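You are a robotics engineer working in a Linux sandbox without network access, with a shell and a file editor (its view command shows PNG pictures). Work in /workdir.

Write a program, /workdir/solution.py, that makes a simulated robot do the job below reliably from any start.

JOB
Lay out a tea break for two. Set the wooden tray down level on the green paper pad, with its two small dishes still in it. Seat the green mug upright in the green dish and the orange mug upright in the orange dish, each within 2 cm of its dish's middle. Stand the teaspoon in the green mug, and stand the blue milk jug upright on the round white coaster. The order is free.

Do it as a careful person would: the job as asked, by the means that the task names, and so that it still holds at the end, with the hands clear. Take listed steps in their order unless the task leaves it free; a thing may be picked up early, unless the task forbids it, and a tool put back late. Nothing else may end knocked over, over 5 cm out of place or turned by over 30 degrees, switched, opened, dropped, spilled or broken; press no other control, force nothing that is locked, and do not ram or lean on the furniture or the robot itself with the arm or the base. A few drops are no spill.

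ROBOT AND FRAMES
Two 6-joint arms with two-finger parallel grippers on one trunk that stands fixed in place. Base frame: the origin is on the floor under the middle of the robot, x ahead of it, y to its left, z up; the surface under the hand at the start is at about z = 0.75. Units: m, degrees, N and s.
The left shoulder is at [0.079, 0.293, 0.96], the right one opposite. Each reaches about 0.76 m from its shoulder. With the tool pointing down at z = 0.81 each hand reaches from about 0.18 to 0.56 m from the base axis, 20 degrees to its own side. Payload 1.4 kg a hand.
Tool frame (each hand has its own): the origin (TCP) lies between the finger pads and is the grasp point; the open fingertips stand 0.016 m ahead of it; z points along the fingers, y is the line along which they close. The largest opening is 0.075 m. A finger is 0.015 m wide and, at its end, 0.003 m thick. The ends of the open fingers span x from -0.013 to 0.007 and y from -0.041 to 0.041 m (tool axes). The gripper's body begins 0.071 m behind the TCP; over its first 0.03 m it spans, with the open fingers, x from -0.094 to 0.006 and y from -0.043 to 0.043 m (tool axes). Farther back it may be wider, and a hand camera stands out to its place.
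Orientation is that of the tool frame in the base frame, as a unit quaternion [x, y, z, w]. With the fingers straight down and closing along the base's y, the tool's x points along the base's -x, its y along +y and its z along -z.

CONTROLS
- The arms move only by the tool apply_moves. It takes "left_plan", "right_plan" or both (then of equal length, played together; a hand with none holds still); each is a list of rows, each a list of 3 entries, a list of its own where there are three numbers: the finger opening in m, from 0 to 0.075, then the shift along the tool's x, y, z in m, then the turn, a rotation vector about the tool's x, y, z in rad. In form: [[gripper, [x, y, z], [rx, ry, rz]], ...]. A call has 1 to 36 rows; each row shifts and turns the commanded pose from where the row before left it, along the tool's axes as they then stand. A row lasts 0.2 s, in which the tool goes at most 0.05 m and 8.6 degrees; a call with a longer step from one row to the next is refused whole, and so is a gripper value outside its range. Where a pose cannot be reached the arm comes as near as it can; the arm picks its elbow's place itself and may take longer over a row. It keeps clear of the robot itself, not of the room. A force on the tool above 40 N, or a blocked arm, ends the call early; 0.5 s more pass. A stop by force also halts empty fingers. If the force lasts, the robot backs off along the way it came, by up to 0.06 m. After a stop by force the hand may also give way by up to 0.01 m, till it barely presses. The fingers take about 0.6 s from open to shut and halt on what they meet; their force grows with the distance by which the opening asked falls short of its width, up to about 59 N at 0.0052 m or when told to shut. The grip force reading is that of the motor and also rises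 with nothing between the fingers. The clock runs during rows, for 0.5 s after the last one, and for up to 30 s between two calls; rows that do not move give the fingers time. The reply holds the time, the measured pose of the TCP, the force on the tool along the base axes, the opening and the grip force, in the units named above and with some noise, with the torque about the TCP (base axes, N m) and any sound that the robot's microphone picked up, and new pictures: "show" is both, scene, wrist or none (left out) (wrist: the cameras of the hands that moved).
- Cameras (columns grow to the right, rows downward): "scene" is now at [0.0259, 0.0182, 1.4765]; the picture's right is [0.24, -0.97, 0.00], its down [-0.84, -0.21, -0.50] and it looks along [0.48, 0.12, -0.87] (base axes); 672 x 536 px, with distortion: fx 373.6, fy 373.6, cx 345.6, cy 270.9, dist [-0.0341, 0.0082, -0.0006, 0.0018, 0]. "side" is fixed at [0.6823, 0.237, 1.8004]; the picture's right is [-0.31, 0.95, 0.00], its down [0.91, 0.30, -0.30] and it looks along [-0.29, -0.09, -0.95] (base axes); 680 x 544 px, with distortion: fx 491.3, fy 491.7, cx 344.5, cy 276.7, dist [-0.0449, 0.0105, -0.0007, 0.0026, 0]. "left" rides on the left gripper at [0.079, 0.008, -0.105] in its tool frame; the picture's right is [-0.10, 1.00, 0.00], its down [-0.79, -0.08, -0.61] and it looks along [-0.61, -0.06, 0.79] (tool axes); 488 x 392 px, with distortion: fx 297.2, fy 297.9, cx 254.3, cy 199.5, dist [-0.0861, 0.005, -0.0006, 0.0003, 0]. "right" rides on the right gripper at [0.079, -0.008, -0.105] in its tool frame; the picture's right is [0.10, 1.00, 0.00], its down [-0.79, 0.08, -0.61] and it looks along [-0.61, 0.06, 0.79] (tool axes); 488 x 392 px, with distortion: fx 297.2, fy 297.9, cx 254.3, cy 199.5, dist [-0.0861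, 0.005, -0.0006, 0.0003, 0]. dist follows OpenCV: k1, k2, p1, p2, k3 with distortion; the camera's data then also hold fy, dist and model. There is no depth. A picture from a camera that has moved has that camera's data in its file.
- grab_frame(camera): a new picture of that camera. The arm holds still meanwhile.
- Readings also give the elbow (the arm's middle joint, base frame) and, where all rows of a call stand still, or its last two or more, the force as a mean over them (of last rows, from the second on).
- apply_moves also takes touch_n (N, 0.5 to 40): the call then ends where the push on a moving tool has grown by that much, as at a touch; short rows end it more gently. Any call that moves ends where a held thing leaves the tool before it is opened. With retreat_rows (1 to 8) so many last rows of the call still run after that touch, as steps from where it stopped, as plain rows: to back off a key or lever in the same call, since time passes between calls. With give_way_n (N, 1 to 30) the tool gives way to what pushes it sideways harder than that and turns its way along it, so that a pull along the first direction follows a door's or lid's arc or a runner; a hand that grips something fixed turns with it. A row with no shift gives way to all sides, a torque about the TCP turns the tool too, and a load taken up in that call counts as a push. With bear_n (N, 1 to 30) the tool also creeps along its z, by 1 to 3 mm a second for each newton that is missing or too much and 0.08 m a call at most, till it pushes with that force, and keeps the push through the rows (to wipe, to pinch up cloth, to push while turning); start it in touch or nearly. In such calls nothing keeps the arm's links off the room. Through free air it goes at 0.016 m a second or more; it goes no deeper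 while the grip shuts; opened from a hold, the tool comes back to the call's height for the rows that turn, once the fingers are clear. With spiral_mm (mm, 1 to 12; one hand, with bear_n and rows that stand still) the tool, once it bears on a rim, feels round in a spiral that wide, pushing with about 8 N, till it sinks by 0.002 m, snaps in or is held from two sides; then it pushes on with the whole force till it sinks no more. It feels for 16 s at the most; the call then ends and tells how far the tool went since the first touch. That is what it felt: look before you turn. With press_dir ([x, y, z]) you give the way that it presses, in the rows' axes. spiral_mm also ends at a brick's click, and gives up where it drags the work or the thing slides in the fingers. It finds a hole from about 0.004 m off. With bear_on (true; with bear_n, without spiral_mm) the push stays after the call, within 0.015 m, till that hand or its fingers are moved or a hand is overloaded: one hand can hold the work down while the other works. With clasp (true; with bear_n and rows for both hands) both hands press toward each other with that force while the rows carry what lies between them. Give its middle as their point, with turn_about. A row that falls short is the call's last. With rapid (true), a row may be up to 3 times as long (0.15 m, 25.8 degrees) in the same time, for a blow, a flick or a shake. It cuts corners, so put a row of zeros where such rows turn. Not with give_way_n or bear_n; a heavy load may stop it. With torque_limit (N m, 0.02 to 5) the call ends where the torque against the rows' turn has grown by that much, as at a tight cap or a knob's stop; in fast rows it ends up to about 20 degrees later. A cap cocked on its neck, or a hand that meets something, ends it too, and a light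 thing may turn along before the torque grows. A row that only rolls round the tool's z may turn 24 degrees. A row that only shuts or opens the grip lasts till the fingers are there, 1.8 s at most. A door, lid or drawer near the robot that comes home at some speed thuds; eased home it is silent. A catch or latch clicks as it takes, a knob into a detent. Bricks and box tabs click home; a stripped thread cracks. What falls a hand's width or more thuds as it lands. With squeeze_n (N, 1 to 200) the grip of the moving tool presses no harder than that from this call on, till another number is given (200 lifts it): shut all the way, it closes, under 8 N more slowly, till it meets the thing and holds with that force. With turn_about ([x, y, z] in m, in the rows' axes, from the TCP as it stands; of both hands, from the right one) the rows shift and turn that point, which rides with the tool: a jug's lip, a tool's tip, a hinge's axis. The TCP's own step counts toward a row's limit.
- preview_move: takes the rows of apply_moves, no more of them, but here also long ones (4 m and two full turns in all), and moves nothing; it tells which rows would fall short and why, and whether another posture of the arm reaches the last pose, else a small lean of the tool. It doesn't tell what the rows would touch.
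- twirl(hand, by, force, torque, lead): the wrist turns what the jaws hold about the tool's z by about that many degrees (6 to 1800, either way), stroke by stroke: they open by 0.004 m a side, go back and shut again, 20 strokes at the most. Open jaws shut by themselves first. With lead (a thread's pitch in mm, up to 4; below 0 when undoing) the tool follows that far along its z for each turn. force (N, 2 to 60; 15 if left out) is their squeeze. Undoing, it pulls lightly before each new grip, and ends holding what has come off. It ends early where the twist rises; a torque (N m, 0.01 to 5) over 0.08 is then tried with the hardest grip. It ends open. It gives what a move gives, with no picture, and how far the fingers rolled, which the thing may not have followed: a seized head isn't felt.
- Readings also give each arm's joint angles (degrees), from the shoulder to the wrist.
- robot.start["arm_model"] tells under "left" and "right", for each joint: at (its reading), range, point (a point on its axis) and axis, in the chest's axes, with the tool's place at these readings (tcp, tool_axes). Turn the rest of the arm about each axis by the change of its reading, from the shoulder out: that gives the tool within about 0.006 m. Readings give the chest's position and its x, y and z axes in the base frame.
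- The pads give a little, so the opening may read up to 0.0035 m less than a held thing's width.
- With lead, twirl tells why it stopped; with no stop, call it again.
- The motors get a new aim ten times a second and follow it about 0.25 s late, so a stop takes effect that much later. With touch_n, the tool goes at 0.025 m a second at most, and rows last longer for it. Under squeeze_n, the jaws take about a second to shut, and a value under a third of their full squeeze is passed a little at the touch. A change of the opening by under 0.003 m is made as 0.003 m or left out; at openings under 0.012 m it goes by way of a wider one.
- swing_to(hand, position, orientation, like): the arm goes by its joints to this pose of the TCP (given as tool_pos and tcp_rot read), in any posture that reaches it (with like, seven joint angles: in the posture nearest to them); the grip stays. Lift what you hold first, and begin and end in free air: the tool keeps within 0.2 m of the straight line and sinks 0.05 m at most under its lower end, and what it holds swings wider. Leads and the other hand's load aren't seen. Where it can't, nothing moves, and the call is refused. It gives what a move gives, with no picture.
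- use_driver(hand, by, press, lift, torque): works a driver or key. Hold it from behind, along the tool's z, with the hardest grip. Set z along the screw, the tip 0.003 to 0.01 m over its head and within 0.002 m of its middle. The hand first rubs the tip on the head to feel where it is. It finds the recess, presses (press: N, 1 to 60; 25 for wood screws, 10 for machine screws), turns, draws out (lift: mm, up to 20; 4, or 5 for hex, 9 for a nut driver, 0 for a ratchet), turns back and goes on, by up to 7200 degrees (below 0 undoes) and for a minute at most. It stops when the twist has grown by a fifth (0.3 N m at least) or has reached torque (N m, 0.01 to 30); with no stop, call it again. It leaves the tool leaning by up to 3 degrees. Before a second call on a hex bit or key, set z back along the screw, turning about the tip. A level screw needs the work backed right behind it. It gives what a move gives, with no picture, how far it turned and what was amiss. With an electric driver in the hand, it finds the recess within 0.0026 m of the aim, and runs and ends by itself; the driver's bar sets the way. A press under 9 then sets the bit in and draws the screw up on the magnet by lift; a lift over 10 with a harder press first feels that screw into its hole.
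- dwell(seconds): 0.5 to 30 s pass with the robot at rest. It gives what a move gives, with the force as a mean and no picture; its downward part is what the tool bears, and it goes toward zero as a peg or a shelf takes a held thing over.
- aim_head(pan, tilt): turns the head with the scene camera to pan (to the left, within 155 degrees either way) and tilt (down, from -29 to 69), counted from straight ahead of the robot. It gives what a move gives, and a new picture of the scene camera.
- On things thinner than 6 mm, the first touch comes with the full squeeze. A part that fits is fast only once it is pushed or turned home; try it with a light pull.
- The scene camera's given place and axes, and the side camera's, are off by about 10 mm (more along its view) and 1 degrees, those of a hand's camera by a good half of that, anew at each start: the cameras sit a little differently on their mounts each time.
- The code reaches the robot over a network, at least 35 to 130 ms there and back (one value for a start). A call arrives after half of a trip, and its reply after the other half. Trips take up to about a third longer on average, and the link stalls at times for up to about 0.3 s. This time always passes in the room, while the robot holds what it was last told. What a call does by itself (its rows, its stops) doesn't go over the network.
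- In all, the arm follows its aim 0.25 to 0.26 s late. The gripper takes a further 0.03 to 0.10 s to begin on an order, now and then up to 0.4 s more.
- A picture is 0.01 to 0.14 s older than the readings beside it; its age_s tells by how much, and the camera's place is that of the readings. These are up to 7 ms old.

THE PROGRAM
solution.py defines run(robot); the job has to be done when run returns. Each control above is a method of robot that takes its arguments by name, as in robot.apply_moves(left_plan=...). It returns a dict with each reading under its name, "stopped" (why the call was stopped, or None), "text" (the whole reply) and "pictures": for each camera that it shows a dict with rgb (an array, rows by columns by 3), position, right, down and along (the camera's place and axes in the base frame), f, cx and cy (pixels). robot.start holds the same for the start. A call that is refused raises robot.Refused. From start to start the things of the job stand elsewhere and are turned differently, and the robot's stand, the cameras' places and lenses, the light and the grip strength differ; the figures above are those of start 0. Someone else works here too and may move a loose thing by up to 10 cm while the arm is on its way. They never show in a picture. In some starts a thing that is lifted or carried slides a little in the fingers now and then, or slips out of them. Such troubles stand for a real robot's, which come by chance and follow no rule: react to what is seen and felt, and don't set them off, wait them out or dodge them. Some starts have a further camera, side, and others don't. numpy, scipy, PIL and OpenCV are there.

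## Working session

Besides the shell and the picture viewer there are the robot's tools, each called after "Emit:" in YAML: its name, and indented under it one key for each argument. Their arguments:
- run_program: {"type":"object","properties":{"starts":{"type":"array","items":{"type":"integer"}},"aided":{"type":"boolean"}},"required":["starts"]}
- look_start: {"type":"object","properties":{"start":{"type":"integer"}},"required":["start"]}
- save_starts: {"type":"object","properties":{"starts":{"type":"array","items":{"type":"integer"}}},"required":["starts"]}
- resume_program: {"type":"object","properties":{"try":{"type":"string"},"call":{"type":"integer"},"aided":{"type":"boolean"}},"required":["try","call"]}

Start 0 reads:
t: 0.0
left_tool_pos: [0.2593, 0.2093, 1.034]
left_tcp_rot: [0.0, 1.0, -0.005, 0.0]
left_wrist_force: [1.2, 0.2, -0.6]
left_moment: [-0.02, -0.02, -0.02]
left_finger_gap: 0.075
left_gripper_force: 0.0
left_joint angles: [20.1, -1.8, 0.0, 94.0, 87.6, 89.5, 20.1]
left_elbow: [0.071, 0.2959, 1.224]
right_tool_pos: [0.3964, -0.3004, 0.8845]
right_tcp_rot: [-0.001, 1.0, 0.003, -0.001]
right_wrist_force: [0.2, 0.1, -0.2]
right_moment: [-0.01, 0.0, 0.05]
right_finger_gap: 0.075
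right_gripper_force: 0.0
right_joint angles: [-0.2, 26.8, 0.0, 93.3, 60.0, 89.6, -0.3]
right_elbow: [0.1992, -0.301, 1.1961]
chest position: [0.0, 0.0001, 0.9602]
chest axes: [[1.0, 0.0, 0.0], [0.0, 1.0, 0.0], [0.0, 0.0, 1.0]]
head pan, tilt: [14.2, 60.0]
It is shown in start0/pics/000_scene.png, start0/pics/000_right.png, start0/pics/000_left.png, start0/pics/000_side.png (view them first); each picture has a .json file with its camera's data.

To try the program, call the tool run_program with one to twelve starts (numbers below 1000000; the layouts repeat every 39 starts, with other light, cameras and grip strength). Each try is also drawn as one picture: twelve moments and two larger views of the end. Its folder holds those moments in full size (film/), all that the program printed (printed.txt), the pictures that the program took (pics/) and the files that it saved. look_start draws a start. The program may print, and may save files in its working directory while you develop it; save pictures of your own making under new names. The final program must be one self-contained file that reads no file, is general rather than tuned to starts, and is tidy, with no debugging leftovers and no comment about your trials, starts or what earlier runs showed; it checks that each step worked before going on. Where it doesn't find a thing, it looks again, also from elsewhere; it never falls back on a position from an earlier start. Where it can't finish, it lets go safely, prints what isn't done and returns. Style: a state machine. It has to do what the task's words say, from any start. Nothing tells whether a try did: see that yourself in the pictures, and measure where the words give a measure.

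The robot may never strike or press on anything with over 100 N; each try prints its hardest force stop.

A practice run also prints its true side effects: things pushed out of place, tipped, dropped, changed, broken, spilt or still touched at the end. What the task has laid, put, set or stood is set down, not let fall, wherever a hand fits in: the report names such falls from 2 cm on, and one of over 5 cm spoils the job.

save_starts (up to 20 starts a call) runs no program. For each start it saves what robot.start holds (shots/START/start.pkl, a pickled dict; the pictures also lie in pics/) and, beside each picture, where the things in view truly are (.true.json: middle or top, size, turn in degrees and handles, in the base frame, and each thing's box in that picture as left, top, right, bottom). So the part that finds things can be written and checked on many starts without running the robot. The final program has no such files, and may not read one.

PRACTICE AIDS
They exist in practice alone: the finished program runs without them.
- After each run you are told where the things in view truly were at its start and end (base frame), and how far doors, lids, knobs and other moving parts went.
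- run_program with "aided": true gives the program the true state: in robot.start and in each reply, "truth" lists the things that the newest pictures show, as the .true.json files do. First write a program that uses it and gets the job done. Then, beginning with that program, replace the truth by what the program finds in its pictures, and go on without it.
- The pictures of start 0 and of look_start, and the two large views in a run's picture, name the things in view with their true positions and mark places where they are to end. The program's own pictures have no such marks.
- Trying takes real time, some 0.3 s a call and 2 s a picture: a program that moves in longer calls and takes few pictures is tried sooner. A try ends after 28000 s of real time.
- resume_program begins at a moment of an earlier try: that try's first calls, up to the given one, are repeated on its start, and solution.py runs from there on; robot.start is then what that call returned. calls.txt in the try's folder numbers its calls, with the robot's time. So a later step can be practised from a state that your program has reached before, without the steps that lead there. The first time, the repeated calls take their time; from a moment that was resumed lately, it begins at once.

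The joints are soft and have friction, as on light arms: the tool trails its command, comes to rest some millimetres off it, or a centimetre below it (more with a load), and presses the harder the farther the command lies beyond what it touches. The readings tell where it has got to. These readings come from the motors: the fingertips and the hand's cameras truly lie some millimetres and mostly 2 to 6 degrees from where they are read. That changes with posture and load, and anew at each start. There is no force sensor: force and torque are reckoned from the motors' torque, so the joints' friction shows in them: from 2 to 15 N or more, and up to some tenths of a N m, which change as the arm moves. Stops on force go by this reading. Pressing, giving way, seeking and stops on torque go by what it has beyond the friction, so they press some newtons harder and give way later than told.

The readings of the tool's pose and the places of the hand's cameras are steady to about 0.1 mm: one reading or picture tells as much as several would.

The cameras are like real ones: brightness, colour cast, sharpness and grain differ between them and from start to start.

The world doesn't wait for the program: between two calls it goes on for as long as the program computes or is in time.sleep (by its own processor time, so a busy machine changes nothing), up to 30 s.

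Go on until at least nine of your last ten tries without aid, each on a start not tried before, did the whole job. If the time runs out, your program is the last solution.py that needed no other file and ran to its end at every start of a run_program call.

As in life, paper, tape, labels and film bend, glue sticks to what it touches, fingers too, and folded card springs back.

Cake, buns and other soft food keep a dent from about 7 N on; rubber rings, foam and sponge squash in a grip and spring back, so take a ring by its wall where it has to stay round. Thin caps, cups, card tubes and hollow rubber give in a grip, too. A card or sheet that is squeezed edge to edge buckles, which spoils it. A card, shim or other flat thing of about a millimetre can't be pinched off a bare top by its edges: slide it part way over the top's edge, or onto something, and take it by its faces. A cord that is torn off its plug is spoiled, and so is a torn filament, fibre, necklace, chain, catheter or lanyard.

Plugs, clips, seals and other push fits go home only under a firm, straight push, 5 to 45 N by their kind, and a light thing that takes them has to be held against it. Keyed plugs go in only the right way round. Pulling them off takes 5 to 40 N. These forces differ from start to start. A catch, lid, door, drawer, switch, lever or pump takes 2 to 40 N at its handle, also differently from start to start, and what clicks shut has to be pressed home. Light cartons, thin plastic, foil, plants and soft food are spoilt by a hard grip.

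```bash
cd /workdir; ls -laR . | head -50; cat start0/pics/*.json; nproc; free -g; python3 -V; pip list 2>/dev/null
```

```text
.:
total 16
drwxr-xr-x  4 agent agent 4096 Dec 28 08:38 .
drwxr-xr-x 22 root  root  4096 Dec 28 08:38 ..
drwxr-xr-x  2 agent agent 4096 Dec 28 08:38 pics
drwxr-xr-x  3 agent agent 4096 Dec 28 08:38 start0

./pics:
total 8
drwxr-xr-x 2 agent agent 4096 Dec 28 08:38 .
drwxr-xr-x 4 agent agent 4096 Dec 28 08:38 ..

./start0:
total 12
drwxr-xr-x 3 agent agent 4096 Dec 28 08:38 .
drwxr-xr-x 4 agent agent 4096 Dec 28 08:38 ..
drwxr-xr-x 2 agent agent 4096 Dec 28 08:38 pics

./start0/pics:
total 1464
drwxr-xr-x 2 agent agent   4096 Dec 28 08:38 .
drwxr-xr-x 3 agent agent   4096 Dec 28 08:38 ..
-rw-r--r-- 1 agent agent    276 Jan  1  1970 000_left.json
-rw-r--r-- 1 agent agent 253935 Jan  1  1970 000_left.png
-rw-r--r-- 1 agent agent    275 Jan  1  1970 000_right.json
-rw-r--r-- 1 agent agent 232697 Jan  1  1970 000_right.png
-rw-r--r-- 1 agent agent    277 Jan  1  1970 000_scene.json
-rw-r--r-- 1 agent agent 563651 Jan  1  1970 000_scene.png
-rw-r--r-- 1 agent agent    274 Jan  1  1970 000_side.json
-rw-r--r-- 1 agent agent 420888 Jan  1  1970 000_side.png
{"position": [0.1794, 0.2179, 1.139], "right": [0.0993, 0.995, -0.0097], "down": [0.7872, -0.0726, 0.6124], "along": [0.6086, -0.0684, -0.7905], "f": 297.2, "cx": 254.3, "cy": 199.5, "fy": 297.9, "dist": [-0.0861, 0.005, -0.0006, 0.0003, 0], "model": "radial", "age_s": 0.036}{"position": [0.3165, -0.3088, 0.9898], "right": [-0.0976, 0.9952, 0.007], "down": [0.7883, 0.073, 0.6111], "along": [0.6076, 0.0653, -0.7916], "f": 297.2, "cx": 254.3, "cy": 199.5, "fy": 297.9, "dist": [-0.0861, 0.005, -0.0006, 0.0003, 0], "model": "radial", "age_s": 0.048}{"position": [0.0259, 0.0182, 1.4765], "right": [0.2445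, -0.9697, 0.0], "down": [-0.8399, -0.2118, -0.4997], "along": [0.4845, 0.1222, -0.8662], "f": 373.6, "cx": 345.6, "cy": 270.9, "fy": 373.6, "dist": [-0.0341, 0.0082, -0.0006, 0.0018, 0], "model": "radial", "age_s": 0.051}{"position": [0.6823, 0.237, 1.8004], "right": [-0.3123, 0.95, 0.0], "down": [0.9055, 0.2976, -0.3025], "along": [-0.2874, -0.0945, -0.9532], "f": 491.3, "cx": 344.5, "cy": 276.7, "fy": 491.7, "dist": [-0.0449, 0.0105, -0.0007, 0.0026, 0], "model": "radial", "age_s": 0.108}2
               total        used        free      shared  buff/cache   available
Mem:               3           0           3           0           0           3
Swap:              0           0           0
Python 3.13.15
```

View /workdir/start0/pics/000_scene.png

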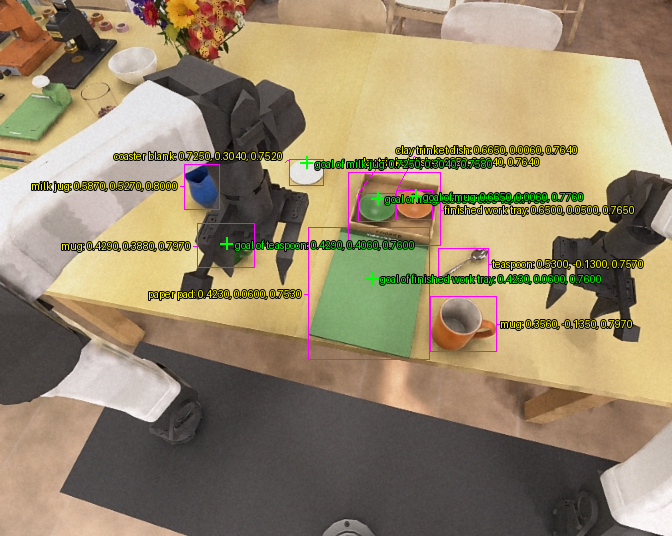

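View /workdir/start0/pics/000_side.png

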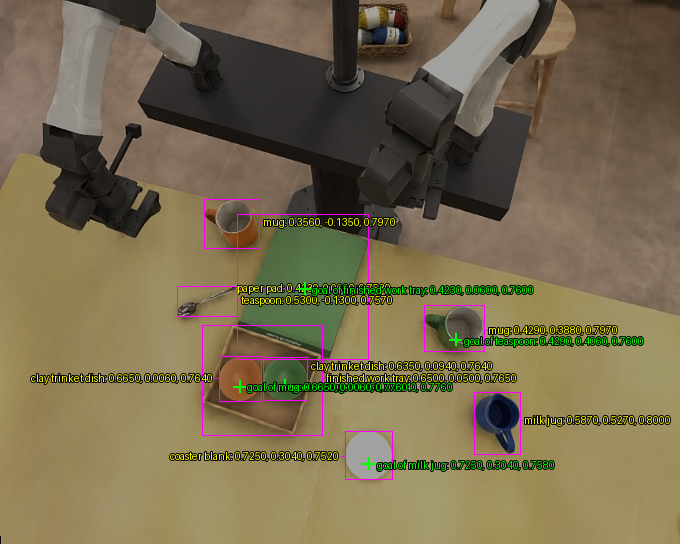

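View /workdir/start0/pics/000_left.png

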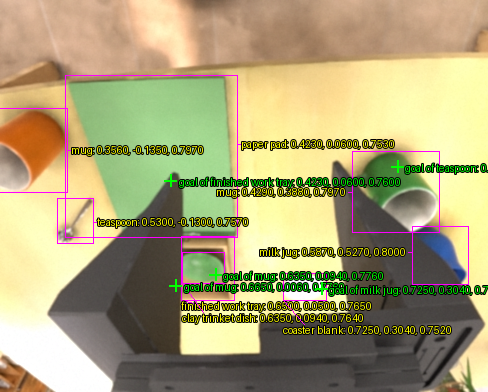

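View /workdir/start0/pics/000_right.png

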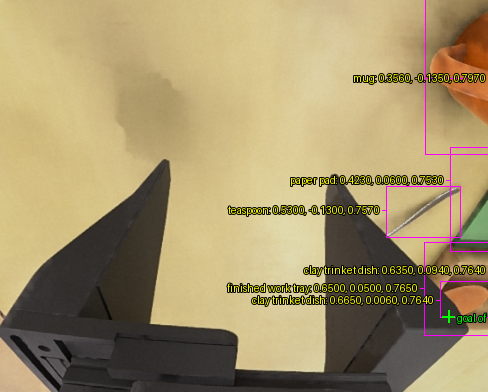

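Emit:
save_starts:
  starts: [0,1,2,3,4,5,6,7,8,9,10,11,12,13,14,15,16,17,18,19]

```text
shots/0: start.pkl, pics/000_scene.true.json, pics/000_right.true.json, pics/000_left.true.json, pics/000_side.true.json
shots/1: start.pkl, pics/000_scene.true.json, pics/000_right.true.json, pics/000_left.true.json, pics/000_side.true.json
shots/2: start.pkl, pics/000_scene.true.json, pics/000_right.true.json, pics/000_left.true.json, pics/000_side.true.json
shots/3: start.pkl, pics/000_scene.true.json, pics/000_right.true.json, pics/000_left.true.json, pics/000_side.true.json
shots/4: start.pkl, pics/000_scene.true.json, pics/000_right.true.json, pics/000_left.true.json, pics/000_side.true.json
shots/5: start.pkl, pics/000_scene.true.json, pics/000_right.true.json, pics/000_left.true.json, pics/000_side.true.json
shots/6: start.pkl, pics/000_scene.true.json, pics/000_right.true.json, pics/000_left.true.json, pics/000_side.true.json
shots/7: start.pkl, pics/000_scene.true.json, pics/000_right.true.json, pics/000_left.true.json, pics/000_side.true.json
shots/8: start.pkl, pics/000_scene.true.json, pics/000_right.true.json, pics/000_left.true.json, pics/000_side.true.json
shots/9: start.pkl, pics/000_scene.true.json, pics/000_right.true.json, pics/000_left.true.json, pics/000_side.true.json
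shots/10: start.pkl, pics/000_scene.true.json, pics/000_right.true.json, pics/000_left.true.json, pics/000_side.true.json
shots/11: start.pkl, pics/000_scene.true.json, pics/000_right.true.json, pics/000_left.true.json, pics/000_side.true.json
shots/12: start.pkl, pics/000_scene.true.json, pics/000_right.true.json, pics/000_left.true.json, pics/000_side.true.json
shots/13: start.pkl, pics/000_scene.true.json, pics/000_right.true.json, pics/000_left.true.json, pics/000_side.true.json
shots/14: start.pkl, pics/000_scene.true.json, pics/000_right.true.json, pics/000_left.true.json, pics/000_side.true.json
shots/15: start.pkl, pics/000_scene.true.json, pics/000_right.true.json, pics/000_left.true.json, pics/000_side.true.json
shots/16: start.pkl, pics/000_scene.true.json, pics/000_right.true.json, pics/000_left.true.json, pics/000_side.true.json
shots/17: start.pkl, pics/000_scene.true.json, pics/000_right.true.json, pics/000_left.true.json, pics/000_side.true.json
shots/18: start.pkl, pics/000_scene.true.json, pics/000_right.true.json, pics/000_left.true.json, pics/000_side.true.json
shots/19: start.pkl, pics/000_scene.true.json, pics/000_right.true.json, pics/000_left.true.json, pics/000_side.true.json
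```

```bash
cd /workdir; cat shots/0/pics/000_scene.true.json; echo; python3 -c "
import pickle
s=pickle.load(open('shots/0/start.pkl','rb'))
for k,v in s.items():
    if k=='pictures':
        for c,p in v.items(): print(c,{a:(b if a!='rgb' else b.shape) for a,b in p.items()})
    else: print(k,':',v)
"
```

```text
{"time_s": 0.0, "things": [{"name": "finished work tray", "centre": [0.65, 0.05, 0.765], "size": [0.2, 0.17, 0.03], "yaw": -90.0, "tilt": 0, "foot_top_z": [0.75, 0.78], "box": [348, 172, 440, 245]}, {"name": "paper pad", "centre": [0.423, 0.06, 0.753], "size": [0.212, 0.281, 0.007], "yaw": -90.0, "tilt": 0, "foot_top_z": [0.75, 0.757], "box": [308, 227, 429, 359]}, {"name": "mug", "centre": [0.429, 0.388, 0.797], "size": [0.116, 0.078, 0.095], "yaw": -90.0, "tilt": 0, "foot_top_z": [0.75, 0.845], "handles": [[0.429, 0.334, 0.805]], "box": [197, 223, 254, 267]}, {"name": "clay trinket dish", "centre": [0.635, 0.094, 0.764], "size": [0.09, 0.09, 0.018], "yaw": -90.0, "tilt": 0, "foot_top_z": [0.755, 0.773], "box": [358, 193, 395, 221]}, {"name": "mug", "centre": [0.356, -0.135, 0.797], "size": [0.116, 0.078, 0.095], "yaw": -90.0, "tilt": 0, "foot_top_z": [0.75, 0.845], "handles": [[0.356, -0.189, 0.805]], "box": [430, 296, 496, 351]}, {"name": "clay trinket dish", "centre": [0.665, 0.006, 0.764], "size": [0.09, 0.09, 0.018], "yaw": -90.0, "tilt": 0, "foot_top_z": [0.755, 0.773], "box": [396, 190, 432, 219]}, {"name": "teaspoon", "centre": [0.53, -0.13, 0.757], "size": [0.14, 0.029, 0.014], "yaw": -45.0, "tilt": 0, "foot_top_z": [0.75, 0.764], "handles": [[0.516, -0.116, 0.757]], "box": [438, 248, 488, 279]}, {"name": "milk jug", "centre": [0.587, 0.527, 0.8], "size": [0.115, 0.075, 0.1], "yaw": 33.0, "tilt": 0, "foot_top_z": [0.75, 0.85], "handles": [[0.632,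 0.556, 0.814]], "box": [184, 164, 219, 209]}, {"name": "coaster blank", "centre": [0.725, 0.304, 0.752], "size": [0.094, 0.094, 0.005], "yaw": 23.0, "tilt": 0, "foot_top_z": [0.75, 0.755], "box": [289, 159, 323, 185]}]}
stopped : None
text : t: 0.0
left_tool_pos: [0.2593, 0.2093, 1.034]
left_tcp_rot: [0.0, 1.0, -0.005, 0.0]
left_wrist_force: [1.2, 0.2, -0.6]
left_moment: [-0.02, -0.02, -0.02]
left_finger_gap: 0.075
left_gripper_force: 0.0
left_joint angles: [20.1, -1.8, 0.0, 94.0, 87.6, 89.5, 20.1]
left_elbow: [0.071, 0.2959, 1.224]
right_tool_pos: [0.3964, -0.3004, 0.8845]
right_tcp_rot: [-0.001, 1.0, 0.003, -0.001]
right_wrist_force: [0.2, 0.1, -0.2]
right_moment: [-0.01, 0.0, 0.05]
right_finger_gap: 0.075
right_gripper_force: 0.0
right_joint angles: [-0.2, 26.8, 0.0, 93.3, 60.0, 89.6, -0.3]
right_elbow: [0.1992, -0.301, 1.1961]
chest position: [0.0, 0.0001, 0.9602]
chest axes: [[1.0, 0.0, 0.0], [0.0, 1.0, 0.0], [0.0, 0.0, 1.0]]
head pan, tilt: [14.2, 60.0]
t : 0.0
left_tool_pos : [0.2593, 0.2093, 1.034]
left_tcp_rot : [0.0, 1.0, -0.005, 0.0]
left_wrist_force : [1.2, 0.2, -0.6]
left_moment : [-0.02, -0.02, -0.02]
left_finger_gap : 0.075
left_gripper_force : 0.0
left_joint angles : [20.1, -1.8, 0.0, 94.0, 87.6, 89.5, 20.1]
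left_elbow : [0.071, 0.2959, 1.224]
right_tool_pos : [0.3964, -0.3004, 0.8845]
right_tcp_rot : [-0.001, 1.0, 0.003, -0.001]
right_wrist_force : [0.2, 0.1, -0.2]
right_moment : [-0.01, 0.0, 0.05]
right_finger_gap : 0.075
right_gripper_force : 0.0
right_joint angles : [-0.2, 26.8, 0.0, 93.3, 60.0, 89.6, -0.3]
right_elbow : [0.1992, -0.301, 1.1961]
chest position : [0.0, 0.0001, 0.9602]
chest axes : [[1.0, 0.0, 0.0], [0.0, 1.0, 0.0], [0.0, 0.0, 1.0]]
head pan, tilt : [14.2, 60.0]
scene {'position': array([0.0259, 0.0182, 1.4765]), 'right': array([ 0.2445, -0.9697,  0.    ]), 'down': array([-0.8399, -0.2118, -0.4997]), 'along': array([ 0.4845,  0.1222, -0.8662]), 'f': 373.6, 'cx': 345.6, 'cy': 270.9, 'fy': 373.6, 'dist': array([-0.0341,  0.0082, -0.0006,  0.0018,  0.    ]), 'model': 'radial', 'age_s': 0.051, 'rgb': (536, 672, 3)}
right {'position': array([ 0.3165, -0.3088,  0.9898]), 'right': array([-0.0976,  0.9952,  0.007 ]), 'down': array([0.7883, 0.073 , 0.6111]), 'along': array([ 0.6076,  0.0653, -0.7916]), 'f': 297.2, 'cx': 254.3, 'cy': 199.5, 'fy': 297.9, 'dist': array([-0.0861,  0.005 , -0.0006,  0.0003,  0.    ]), 'model': 'radial', 'age_s': 0.048, 'rgb': (392, 488, 3)}
left {'position': array([0.1794, 0.2179, 1.139 ]), 'right': array([ 0.0993,  0.995 , -0.0097]), 'down': array([ 0.7872, -0.0726,  0.6124]), 'along': array([ 0.6086, -0.0684, -0.7905]), 'f': 297.2, 'cx': 254.3, 'cy': 199.5, 'fy': 297.9, 'dist': array([-0.0861,  0.005 , -0.0006,  0.0003,  0.    ]), 'model': 'radial', 'age_s': 0.036, 'rgb': (392, 488, 3)}
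side {'position': array([0.6823, 0.237 , 1.8004]), 'right': array([-0.3123,  0.95  ,  0.    ]), 'down': array([ 0.9055,  0.2976, -0.3025]), 'along': array([-0.2874, -0.0945, -0.9532]), 'f': 491.3, 'cx': 344.5, 'cy': 276.7, 'fy': 491.7, 'dist': array([-0.0449,  0.0105, -0.0007,  0.0026,  0.    ]), 'model': 'radial', 'age_s': 0.108, 'rgb': (544, 680, 3)}
arm_model : {'left': {'at': [20.13, -1.78, 0.0, 94.03, 87.61, 89.48, 20.12], 'range': [[-148.0, 173.0], [-88.0, 118.0], [0.0, 0.0], [2.0, 175.0], [-88.0, 88.0], [2.0, 178.0], [-118.0, 118.0]], 'point': [[0.06, 0.3, -0.0409], [0.0788, 0.2931, 0.0], [0.0788, 0.2931, 0.0], [0.0711, 0.2959, 0.2639], [0.3031, 0.2108, 0.3142], [0.3404, 0.1972, 0.2403], [0.3033, 0.2105, 0.2049]], 'axis': [[0.0, 0.0, -1.0], [0.3442, 0.9389, 0.0], [0.0, 0.0, 0.0], [0.3442, 0.9389, 0.0], [0.3442, 0.9389, 0.0], [0.9389, -0.3442, 0.0025], [0.0008, 0.0094, 1.0]], 'slides': [False, False, False, False, False, False, False], 'tcp': [0.2592, 0.2093, 0.074], 'tool_axes': [[-1.0, 0.0003, 0.0008], [0.0003, 1.0, -0.0094], [-0.0008, -0.0094, -1.0]]}, 'right': {'at': [-0.23, 26.77, 0.0, 93.31, 60.04, 89.6, -0.32], 'range': [[-148.0, 173.0], [-88.0, 118.0], [0.0, 0.0], [2.0, 175.0], [-88.0, 88.0], [2.0, 178.0], [-118.0, 118.0]], 'point': [[0.06, -0.3, -0.0409], [0.08, -0.3001, 0.0], [0.08, -0.3001, 0.0], [0.1989, -0.3005, 0.2357], [0.441, -0.3015, 0.1648], [0.4803, -0.3017, 0.0907], [0.4408, -0.3013, 0.0555]], 'axis': [[0.0, 0.0, 1.0], [0.004, 1.0, 0.0], [0.0, 0.0, 0.0], [0.004, 1.0, 0.0], [0.004, 1.0, 0.0], [-1.0, 0.004, 0.0021], [-0.0021, 0.007, -1.0]], 'slides': [False, False, False, False, False, False, False], 'tcp': [0.3965, -0.3005, -0.0754], 'tool_axes': [[-1.0, -0.0016, 0.0021], [-0.0016, 1.0, 0.007], [-0.0021, 0.007, -1.0]]}}
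```

Emit:
save_starts:
  starts: [20,21,22,23,24,25,26,27,28,29,30,31,32,33,34,35,36,37,38,39]

```text
shots/20: start.pkl, pics/000_scene.true.json, pics/000_right.true.json, pics/000_left.true.json, pics/000_side.true.json
shots/21: start.pkl, pics/000_scene.true.json, pics/000_right.true.json, pics/000_left.true.json, pics/000_side.true.json
shots/22: start.pkl, pics/000_scene.true.json, pics/000_right.true.json, pics/000_left.true.json, pics/000_side.true.json
shots/23: start.pkl, pics/000_scene.true.json, pics/000_right.true.json, pics/000_left.true.json, pics/000_side.true.json
shots/24: start.pkl, pics/000_scene.true.json, pics/000_right.true.json, pics/000_left.true.json, pics/000_side.true.json
shots/25: start.pkl, pics/000_scene.true.json, pics/000_right.true.json, pics/000_left.true.json, pics/000_side.true.json
shots/26: start.pkl, pics/000_scene.true.json, pics/000_right.true.json, pics/000_left.true.json, pics/000_side.true.json
shots/27: start.pkl, pics/000_scene.true.json, pics/000_right.true.json, pics/000_left.true.json, pics/000_side.true.json
shots/28: start.pkl, pics/000_scene.true.json, pics/000_right.true.json, pics/000_left.true.json, pics/000_side.true.json
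shots/29: start.pkl, pics/000_scene.true.json, pics/000_right.true.json, pics/000_left.true.json, pics/000_side.true.json
shots/30: start.pkl, pics/000_scene.true.json, pics/000_right.true.json, pics/000_left.true.json, pics/000_side.true.json
shots/31: start.pkl, pics/000_scene.true.json, pics/000_right.true.json, pics/000_left.true.json, pics/000_side.true.json
shots/32: start.pkl, pics/000_scene.true.json, pics/000_right.true.json, pics/000_left.true.json, pics/000_side.true.json
shots/33: start.pkl, pics/000_scene.true.json, pics/000_right.true.json, pics/000_left.true.json, pics/000_side.true.json
shots/34: start.pkl, pics/000_scene.true.json, pics/000_right.true.json, pics/000_left.true.json, pics/000_side.true.json
shots/35: start.pkl, pics/000_scene.true.json, pics/000_right.true.json, pics/000_left.true.json, pics/000_side.true.json
shots/36: start.pkl, pics/000_scene.true.json, pics/000_right.true.json, pics/000_left.true.json, pics/000_side.true.json
shots/37: start.pkl, pics/000_scene.true.json, pics/000_right.true.json, pics/000_left.true.json, pics/000_side.true.json
shots/38: start.pkl, pics/000_scene.true.json, pics/000_right.true.json, pics/000_left.true.json, pics/000_side.true.json
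shots/39: start.pkl, pics/000_scene.true.json, pics/000_right.true.json, pics/000_left.true.json, pics/000_side.true.json
```

```bash
cd /workdir; mkdir -p tools out; cat > tools/summ.py <<'E'
import pickle,json,glob,sys,os
import numpy as np
def truth(n):
    T=[]
    for f in sorted(glob.glob(f'/workdir/shots/{n}/pics/*.true.json')):
        for t in json.load(open(f))['things']:
            if not any(t['name']==u['name'] and t['centre']==u['centre'] for u in T): T.append(t)
    return T
if __name__=='__main__':
  for n in sorted(int(x) for x in os.listdir('shots')):
    s=pickle.load(open(f'shots/{n}/start.pkl','rb'))
    print('==',n,list(s['pictures']),s['left_tool_pos'],s['right_tool_pos'],s['chest position'],s['head pan, tilt'],s['pictures']['scene']['position'], s['pictures']['scene']['rgb'].shape, s['pictures']['scene']['f'],s['pictures']['left']['f'])
    for t in sorted(truth(n),key=lambda t:t['name']):
        print('   ',t['name'],t['centre'],t['size'],t['yaw'],t['foot_top_z'],t.get('handles',''))
E
python3 tools/summ.py | head -150
```

```text
== 0 ['scene', 'right', 'left', 'side'] [0.2593, 0.2093, 1.034] [0.3964, -0.3004, 0.8845] [0.0, 0.0001, 0.9602] [14.2, 60.0] [0.0259 0.0182 1.4765] (536, 672, 3) 373.6 297.2
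    clay trinket dish [0.635, 0.094, 0.764] [0.09, 0.09, 0.018] -90.0 [0.755, 0.773] 
    clay trinket dish [0.665, 0.006, 0.764] [0.09, 0.09, 0.018] -90.0 [0.755, 0.773] 
    coaster blank [0.725, 0.304, 0.752] [0.094, 0.094, 0.005] 23.0 [0.75, 0.755] 
    finished work tray [0.65, 0.05, 0.765] [0.2, 0.17, 0.03] -90.0 [0.75, 0.78] 
    milk jug [0.587, 0.527, 0.8] [0.115, 0.075, 0.1] 33.0 [0.75, 0.85] [[0.632, 0.556, 0.814]]
    mug [0.429, 0.388, 0.797] [0.116, 0.078, 0.095] -90.0 [0.75, 0.845] [[0.429, 0.334, 0.805]]
    mug [0.356, -0.135, 0.797] [0.116, 0.078, 0.095] -90.0 [0.75, 0.845] [[0.356, -0.189, 0.805]]
    paper pad [0.423, 0.06, 0.753] [0.212, 0.281, 0.007] -90.0 [0.75, 0.757] 
    teaspoon [0.53, -0.13, 0.757] [0.14, 0.029, 0.014] -45.0 [0.75, 0.764] [[0.516, -0.116, 0.757]]
== 1 ['scene', 'right', 'left', 'side'] [0.2678, 0.1986, 1.0341] [0.3939, -0.301, 0.8848] [-0.0001, -0.0001, 0.9599] [7.0, 59.1] [0.0288 0.0092 1.4777] (536, 672, 3) 307.8 297.2
    clay trinket dish [0.635, 0.081, 0.764] [0.09, 0.09, 0.018] -90.0 [0.755, 0.773] 
    clay trinket dish [0.665, -0.007, 0.764] [0.09, 0.09, 0.018] -90.0 [0.755, 0.773] 
    coaster blank [0.751, 0.295, 0.752] [0.094, 0.094, 0.005] -167.0 [0.75, 0.755] 
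    finished work tray [0.65, 0.037, 0.765] [0.2, 0.17, 0.03] -90.0 [0.75, 0.78] 
    milk jug [0.543, 0.481, 0.8] [0.115, 0.075, 0.1] -115.0 [0.75, 0.85] [[0.52, 0.432, 0.814]]
    mug [0.444, 0.311, 0.797] [0.116, 0.078, 0.095] -90.0 [0.75, 0.845] [[0.444, 0.257, 0.805]]
    mug [0.459, -0.18, 0.797] [0.116, 0.078, 0.095] -90.0 [0.75, 0.845] [[0.459, -0.234, 0.805]]
    paper pad [0.423, 0.047, 0.753] [0.212, 0.281, 0.007] -90.0 [0.75, 0.757] 
    teaspoon [0.643, -0.321, 0.757] [0.14, 0.029, 0.014] 30.0 [0.75, 0.764] [[0.626, -0.331, 0.757]]
== 2 ['scene', 'right', 'left', 'side'] [0.4, 0.3029, 0.8859] [0.3982, -0.3007, 0.8845] [-0.0, 0.0001, 0.9599] [-3.8, 58.3] [ 0.0303 -0.0051  1.4787] (536, 672, 3) 307.4 297.2
    clay trinket dish [0.585, 0.008, 0.764] [0.09, 0.09, 0.018] -90.0 [0.755, 0.773] 
    clay trinket dish [0.615, -0.08, 0.764] [0.09, 0.09, 0.018] -90.0 [0.755, 0.773] 
    coaster blank [0.749, 0.213, 0.752] [0.094, 0.094, 0.005] -178.0 [0.75, 0.755] 
    finished work tray [0.6, -0.036, 0.765] [0.2, 0.17, 0.03] -90.0 [0.75, 0.78] 
    milk jug [0.473, 0.392, 0.8] [0.115, 0.075, 0.1] -131.0 [0.75, 0.85] [[0.438, 0.352, 0.814]]
    mug [0.493, 0.213, 0.797] [0.116, 0.078, 0.095] -90.0 [0.75, 0.845] [[0.493, 0.159, 0.805]]
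    mug [0.377, -0.436, 0.797] [0.116, 0.078, 0.095] -90.0 [0.75, 0.845] [[0.377, -0.49, 0.805]]
    paper pad [0.342, -0.007, 0.753] [0.212, 0.281, 0.007] -96.0 [0.75, 0.757] 
    teaspoon [0.562, -0.309, 0.757] [0.14, 0.029, 0.014] 139.0 [0.75, 0.764] [[0.577, -0.322, 0.757]]
== 3 ['scene', 'right', 'left', 'side'] [0.3965, 0.2971, 0.8898] [0.3973, -0.2975, 0.8876] [0.0, 0.0001, 0.96] [-2.4, 63.8] [ 0.0227 -0.0029  1.4717] (536, 672, 3) 278.2 297.2
    clay trinket dish [0.696, 0.044, 0.764] [0.09, 0.09, 0.018] -90.0 [0.755, 0.773] 
    clay trinket dish [0.726, -0.044, 0.764] [0.09, 0.09, 0.018] -90.0 [0.755, 0.773] 
    coaster blank [0.827, 0.272, 0.752] [0.094, 0.094, 0.005] -100.0 [0.75, 0.755] 
    finished work tray [0.711, 0.0, 0.765] [0.2, 0.17, 0.03] -90.0 [0.75, 0.78] 
    milk jug [0.632, 0.373, 0.8] [0.115, 0.075, 0.1] -142.0 [0.75, 0.85] [[0.59, 0.34, 0.814]]
    mug [0.495, 0.354, 0.797] [0.116, 0.078, 0.095] -90.0 [0.75, 0.845] [[0.495, 0.3, 0.805]]
    mug [0.436, -0.403, 0.797] [0.116, 0.078, 0.095] -90.0 [0.75, 0.845] [[0.436, -0.457, 0.805]]
    paper pad [0.448, -0.005, 0.753] [0.212, 0.281, 0.007] 166.0 [0.75, 0.757] 
    teaspoon [0.584, -0.265, 0.757] [0.14, 0.029, 0.014] -13.0 [0.75, 0.764] [[0.565, -0.261, 0.757]]
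== 4 ['scene', 'right', 'left', 'side'] [0.3962, 0.3015, 0.8879] [0.3991, -0.2974, 0.8846] [0.0001, -0.0, 0.9599] [-12.6, 56.4] [ 0.0311 -0.0172  1.4812] (536, 672, 3) 292.9 297.2
    clay trinket dish [0.585, -0.122, 0.764] [0.09, 0.09, 0.018] -90.0 [0.755, 0.773] 
    clay trinket dish [0.615, -0.21, 0.764] [0.09, 0.09, 0.018] -90.0 [0.755, 0.773] 
    coaster blank [0.715, 0.141, 0.752] [0.094, 0.094, 0.005] -18.0 [0.75, 0.755] 
    finished work tray [0.6, -0.166, 0.765] [0.2, 0.17, 0.03] -90.0 [0.75, 0.78] 
    milk jug [0.436, 0.26, 0.8] [0.115, 0.075, 0.1] -118.0 [0.75, 0.85] [[0.411, 0.213, 0.814]]
    mug [0.426, 0.071, 0.797] [0.116, 0.078, 0.095] -90.0 [0.75, 0.845] [[0.426, 0.017, 0.805]]
    mug [0.316, -0.523, 0.797] [0.116, 0.078, 0.095] -90.0 [0.75, 0.845] [[0.316, -0.577, 0.805]]
    paper pad [0.351, -0.187, 0.753] [0.212, 0.281, 0.007] 3.0 [0.75, 0.757] 
    teaspoon [0.554, -0.324, 0.757] [0.14, 0.029, 0.014] 4.0 [0.75, 0.764] [[0.535, -0.325, 0.757]]
== 5 ['scene', 'right', 'left', 'side'] [0.2345, 0.1425, 1.0341] [0.3978, -0.3004, 0.8842] [-0.0001, -0.0, 0.9599] [6.3, 60.5] [0.027  0.008  1.4759] (536, 672, 3) 324.6 297.2
    clay trinket dish [0.669, 0.044, 0.764] [0.09, 0.09, 0.018] -90.0 [0.755, 0.773] 
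    clay trinket dish [0.699, -0.044, 0.764] [0.09, 0.09, 0.018] -90.0 [0.755, 0.773] 
    coaster blank [0.776, 0.414, 0.752] [0.094, 0.094, 0.005] 2.0 [0.75, 0.755] 
    finished work tray [0.684, 0.0, 0.765] [0.2, 0.17, 0.03] -90.0 [0.75, 0.78] 
    milk jug [0.471, 0.364, 0.8] [0.115, 0.075, 0.1] 41.0 [0.75, 0.85] [[0.511, 0.399, 0.814]]
    mug [0.348, 0.198, 0.797] [0.116, 0.078, 0.095] -90.0 [0.75, 0.845] [[0.348, 0.144, 0.805]]
    mug [0.52, -0.17, 0.797] [0.116, 0.078, 0.095] -90.0 [0.75, 0.845] [[0.52, -0.224, 0.805]]
    paper pad [0.457, 0.01, 0.753] [0.212, 0.281, 0.007] -90.0 [0.75, 0.757] 
    teaspoon [0.666, -0.306, 0.757] [0.14, 0.029, 0.014] 178.0 [0.75, 0.764] [[0.685, -0.307, 0.757]]
== 6 ['scene', 'right', 'left', 'side'] [0.3976, 0.2984, 0.8846] [0.3989, -0.3, 0.8841] [-0.0, -0.0001, 0.96] [29.4, 55.6] [0.0237 0.0393 1.4824] (536, 672, 3) 278.7 297.2
    clay trinket dish [0.635, 0.212, 0.764] [0.09, 0.09, 0.018] -90.0 [0.755, 0.773] 
    clay trinket dish [0.665, 0.124, 0.764] [0.09, 0.09, 0.018] -90.0 [0.755, 0.773] 
    coaster blank [0.759, 0.425, 0.752] [0.094, 0.094, 0.005] -82.0 [0.75, 0.755] 
    finished work tray [0.65, 0.168, 0.765] [0.2, 0.17, 0.03] -90.0 [0.75, 0.78] 
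    milk jug [0.563, 0.556, 0.8] [0.115, 0.075, 0.1] 82.0 [0.75, 0.85] [[0.57, 0.609, 0.814]]
    mug [0.385, 0.43, 0.797] [0.116, 0.078, 0.095] -90.0 [0.75, 0.845] [[0.385, 0.376, 0.805]]
    mug [0.357, -0.102, 0.797] [0.116, 0.078, 0.095] -90.0 [0.75, 0.845] [[0.357, -0.156, 0.805]]
    paper pad [0.391, 0.205, 0.753] [0.212, 0.281, 0.007] 99.0 [0.75, 0.757] 
    teaspoon [0.613, -0.16, 0.757] [0.14, 0.029, 0.014] 156.0 [0.75, 0.764] [[0.631, -0.168, 0.757]]
== 7 ['scene', 'right', 'left', 'side'] [0.3939, 0.2982, 0.8918] [0.3971, -0.298, 0.8842] [0.0, 0.0001, 0.96] [10.0, 62.4] [0.0238 0.0123 1.4735] (536, 672, 3) 312.6 297.2
    clay trinket dish [0.665, 0.044, 0.764] [0.09, 0.09, 0.018] -90.0 [0.755, 0.773] 
    clay trinket dish [0.695, -0.044, 0.764] [0.09, 0.09, 0.018] -90.0 [0.755, 0.773] 
    coaster blank [0.78, 0.267, 0.752] [0.094, 0.094, 0.005] -24.0 [0.75, 0.755] 
    finished work tray [0.68, 0.0, 0.765] [0.2, 0.17, 0.03] -90.0 [0.75, 0.78] 
    milk jug [0.616, 0.314, 0.8] [0.115, 0.075, 0.1] 87.0 [0.75, 0.85] [[0.618, 0.367, 0.814]]
    mug [0.487, 0.342, 0.797] [0.116, 0.078, 0.095] -90.0 [0.75, 0.845] [[0.487, 0.288, 0.805]]
    mug [0.488, -0.258, 0.797] [0.116, 0.078, 0.095] -90.0 [0.75, 0.845] [[0.488, -0.312, 0.805]]
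    paper pad [0.442, -0.001, 0.753] [0.212, 0.281, 0.007] 176.0 [0.75, 0.757] 
    teaspoon [0.644, -0.222, 0.757] [0.14, 0.029, 0.014] -164.0 [0.75, 0.764] [[0.663, -0.217, 0.757]]
== 8 ['scene', 'right', 'left', 'side'] [0.3964, 0.298, 0.8852] [0.3973, -0.2974, 0.8842] [-0.0001, 0.0, 0.9601] [2.8, 66.0] [0.0196 0.0033 1.4692] (536, 672, 3) 297.8 297.2
    clay trinket dish [0.585, 0.115, 0.764] [0.09, 0.09, 0.018] -90.0 [0.755, 0.773] 
    clay trinket dish [0.615, 0.027, 0.764] [0.09, 0.09, 0.018] -90.0 [0.755, 0.773] 
    coaster blank [0.7, 0.247, 0.752] [0.094, 0.094, 0.005] 83.0 [0.75, 0.755] 
    finished work tray [0.6, 0.071, 0.765] [0.2, 0.17, 0.03] -90.0 [0.75, 0.78] 
    milk jug [0.489, 0.532, 0.8] [0.115, 0.075, 0.1] 67.0 [0.75, 0.85] [[0.51, 0.581, 0.814]]
    mug [0.457, 0.328, 0.797] [0.116, 0.078, 0.095] -90.0 [0.75, 0.845] [[0.457, 0.274, 0.805]]
    mug [0.443, -0.318, 0.797] [0.116, 0.078, 0.095] -90.0 [0.75, 0.845] [[0.443, -0.372, 0.805]]
    paper pad [0.353, 0.073, 0.753] [0.212, 0.281, 0.007] 163.0 [0.75, 0.757] 
    teaspoon [0.615, -0.263, 0.757] [0.14, 0.029, 0.014] -117.0 [0.75, 0.764] [[0.624, -0.246, 0.757]]
== 9 ['scene', 'right', 'left', 'side'] [0.3219, 0.2999, 1.0312] [0.2682, -0.3656, 1.0343] [-0.0, -0.0, 0.9601] [-32.4, 49.9] [ 0.0273 -0.0465  1.4907] (536, 672, 3) 307.8 297.2
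    clay trinket dish [0.528, -0.37, 0.764] [0.09, 0.09, 0.018] -135.0 [0.755, 0.773] 
    clay trinket dish [0.487, -0.453, 0.764] [0.09, 0.09, 0.018] -135.0 [0.755, 0.773] 
    coaster blank [0.793, -0.353, 0.752] [0.094, 0.094, 0.005] -160.0 [0.75, 0.755] 
    finished work tray [0.508, -0.412, 0.765] [0.2, 0.17, 0.03] -135.0 [0.75, 0.78] 
    milk jug [0.641, -0.155, 0.8] [0.115, 0.075, 0.1] -1.0 [0.75, 0.85] [[0.694, -0.157, 0.814]]
    mug [0.506, -0.008, 0.797] [0.116, 0.078, 0.095] -135.0 [0.75, 0.845] [[0.468, -0.046, 0.805]]
    mug [0.233, -0.378, 0.797] [0.116, 0.078, 0.095] -135.0 [0.75, 0.845] [[0.196, -0.415, 0.805]]
    paper pad [0.354, -0.244, 0.753] [0.212, 0.281, 0.007] -135.0 [0.75, 0.757] 
    teaspoon [0.254, -0.549, 0.757] [0.14, 0.029, 0.014] 54.0 [0.75, 0.764] [[0.243, -0.565, 0.757]]
== 10 ['scene', 'right', 'left', 'side'] [0.3941, 0.301, 0.8895] [0.3992, -0.3029, 0.8846] [-0.0002, 0.0, 0.9599] [9.5, 59.0] [0.0286 0.0124 1.4778] (536, 672, 3) 278.9 297.2
    clay trinket dish [0.705, -0.006, 0.764] [0.09, 0.09, 0.018] -90.0 [0.755, 0.773] 
    clay trinket dish [0.735, -0.094, 0.764] [0.09, 0.09, 0.018] -90.0 [0.755, 0.773] 
    coaster blank [0.626, 0.201, 0.752] [0.094, 0.094, 0.005] 70.0 [0.75, 0.755] 
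    finished work tray [0.72, -0.05, 0.765] [0.2, 0.17, 0.03] -90.0 [0.75, 0.78] 
    milk jug [0.668, 0.386, 0.8] [0.115, 0.075, 0.1] 57.0 [0.75, 0.85] [[0.697, 0.431, 0.814]]
    mug [0.495, 0.339, 0.797] [0.116, 0.078, 0.095] -90.0 [0.75, 0.845] [[0.495, 0.285, 0.805]]
    mug [0.438, -0.331, 0.797] [0.116, 0.078, 0.095] -90.0 [0.75, 0.845] [[0.438, -0.385, 0.805]]
    paper pad [0.399, -0.057, 0.753] [0.212, 0.281, 0.007] 22.0 [0.75, 0.757] 
    teaspoon [0.642, -0.398, 0.757] [0.14, 0.029, 0.014] -48.0 [0.75, 0.764] [[0.629, -0.384, 0.757]]
== 11 ['scene', 'right', 'left', 'side'] [0.2743, 0.3862, 1.0347] [0.3983, -0.3021, 0.8845] [-0.0, -0.0001, 0.9599] [32.9, 60.2] [0.0161 0.0402 1.4762] (536, 672, 3) 372.9 297.2
    clay trinket dish [0.535, 0.336, 0.764] [0.09, 0.09, 0.018] -90.0 [0.755, 0.773] 
    clay trinket dish [0.565, 0.248, 0.764] [0.09, 0.09, 0.018] -90.0 [0.755, 0.773] 
    coaster blank [0.663, 0.456, 0.752] [0.094, 0.094, 0.005] 5.0 [0.75, 0.755] 
    finished work tray [0.55, 0.292, 0.765] [0.2, 0.17, 0.03] -90.0 [0.75, 0.78] 
    milk jug [0.462, 0.552, 0.8] [0.115, 0.075, 0.1] 124.0 [0.75, 0.85] [[0.432, 0.596, 0.814]]
    mug [0.2, 0.562, 0.797] [0.116, 0.078, 0.095] -90.0 [0.75, 0.845] [[0.2, 0.508, 0.805]]
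    mug [0.262, 0.125, 0.797] [0.116, 0.078, 0.095] -90.0 [0.75, 0.845] [[0.262, 0.071, 0.805]]
    paper pad [0.323, 0.302, 0.753] [0.212, 0.281, 0.007] -90.0 [0.75, 0.757] 
    teaspoon [0.619, 0.014, 0.757] [0.14, 0.029, 0.014] -154.0 [0.75, 0.764] [[0.636, 0.023, 0.757]]
== 12 ['scene', 'right', 'left', 'side'] [0.3068, 0.298, 1.0324] [0.2323, -0.1422, 1.035] [-0.0, 0.0001, 0.9601] [-16.5, 64.7] [ 0.0187 -0.0193  1.4707] (536, 672, 3) 359.5 297.2
    clay trinket dish [0.585, -0.118, 0.764] [0.09, 0.09, 0.018] -90.0 [0.755, 0.773] 
    clay trinket dish [0.615, -0.206, 0.764] [0.09, 0.09, 0.018] -90.0 [0.755, 0.773] 
    coaster blank [0.673, 0.205, 0.752] [0.094, 0.094, 0.005] 124.0 [0.75, 0.755] 
    finished work tray [0.6, -0.162, 0.765] [0.2, 0.17, 0.03] -90.0 [0.75, 0.78] 
    milk jug [0.555, 0.069, 0.8] [0.115, 0.075, 0.1] -166.0 [0.75, 0.85] [[0.504, 0.056, 0.814]]
    mug [0.373, 0.062, 0.797] [0.116, 0.078, 0.095] -90.0 [0.75, 0.845] [[0.373, 0.008, 0.805]]
    mug [0.396, -0.552, 0.797] [0.116, 0.078, 0.095] -90.0 [0.75, 0.845] [[0.396, -0.606, 0.805]]
    paper pad [0.355, -0.164, 0.753] [0.212, 0.281, 0.007] 88.0 [0.75, 0.757] 
    teaspoon [0.602, -0.447, 0.757] [0.14, 0.029, 0.014] -111.0 [0.75, 0.764] [[0.609, -0.429, 0.757]]
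== 13 ['scene', 'right', 'left', 'side'] [0.2611, 0.2075, 1.0346] [0.3981, -0.2999, 0.8846] [0.0002, -0.0001, 0.9601] [8.1, 59.1] [0.0286 0.0106 1.4777] (536, 672, 3) 329.4 297.2
    clay trinket dish [0.635, 0.104, 0.764] [0.09, 0.09, 0.018] -90.0 [0.755, 0.773] 
    clay trinket dish [0.665, 0.016, 0.764] [0.09, 0.09, 0.018] -90.0 [0.755, 0.773] 
    coaster blank [0.649, 0.445, 0.752] [0.094, 0.094, 0.005] -163.0 [0.75, 0.755] 
    finished work tray [0.65, 0.06, 0.765] [0.2, 0.17, 0.03] -90.0 [0.75, 0.78] 
    milk jug [0.551, 0.296, 0.8] [0.115, 0.075, 0.1] 0.0 [0.75, 0.85] [[0.604, 0.296, 0.814]]
    mug [0.394, 0.429, 0.797] [0.116, 0.078, 0.095] -90.0 [0.75, 0.845] [[0.394, 0.375, 0.805]]
    mug [0.36, -0.261, 0.797] [0.116, 0.078, 0.095] -90.0 [0.75, 0.845] [[0.36, -0.315, 0.805]]
    paper pad [0.433, 0.023, 0.753] [0.212, 0.281, 0.007] -1.0 [0.75, 0.757] 
    teaspoon [0.671, -0.221, 0.757] [0.14, 0.029, 0.014] 142.0 [0.75, 0.764] [[0.686, -0.233, 0.757]]
== 14 ['scene', 'right', 'left', 'side'] [0.3971, 0.2998, 0.8857] [0.3939, -0.3028, 0.8846] [-0.0001, -0.0001, 0.9599] [-5.6, 58.4] [ 0.03   -0.0074  1.4785] (536, 672, 3) 332.6 297.2
    clay trinket dish [0.67, -0.056, 0.764] [0.09, 0.09, 0.018] -90.0 [0.755, 0.773] 
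    clay trinket dish [0.7, -0.144, 0.764] [0.09, 0.09, 0.018] -90.0 [0.755, 0.773] 
    coaster blank [0.749, 0.267, 0.752] [0.094, 0.094, 0.005] -6.0 [0.75, 0.755] 
    finished work tray [0.685, -0.1, 0.765] [0.2, 0.17, 0.03] -90.0 [0.75, 0.78] 
    milk jug [0.593, 0.294, 0.8] [0.115, 0.075, 0.1] 107.0 [0.75, 0.85] [[0.577, 0.345, 0.814]]
    mug [0.373, 0.153, 0.797] [0.116, 0.078, 0.095] -90.0 [0.75, 0.845] [[0.373, 0.1, 0.805]]
    mug [0.498, -0.279, 0.797] [0.116, 0.078, 0.095] -90.0 [0.75, 0.845] [[0.498, -0.333, 0.805]]
    paper pad [0.36, -0.066, 0.753] [0.212, 0.281, 0.007] 103.0 [0.75, 0.757] 
    teaspoon [0.643, -0.405, 0.757] [0.14, 0.029, 0.014] -11.0 [0.75, 0.764] [[0.624, -0.402, 0.757]]Traceback (most recent call last):
  File "/workdir/tools/summ.py", line 14, in <module>
    print('   ',t['name'],t['centre'],t['size'],t['yaw'],t['foot_top_z'],t.get('handles',''))
    ~~~~~^^^^^^^^^^^^^^^^^^^^^^^^^^^^^^^^^^^^^^^^^^^^^^^^^^^^^^^^^^^^^^^^^^^^^^^^^^^^^^^^^^^^
BrokenPipeError: [Errno 32] Broken pipe
```

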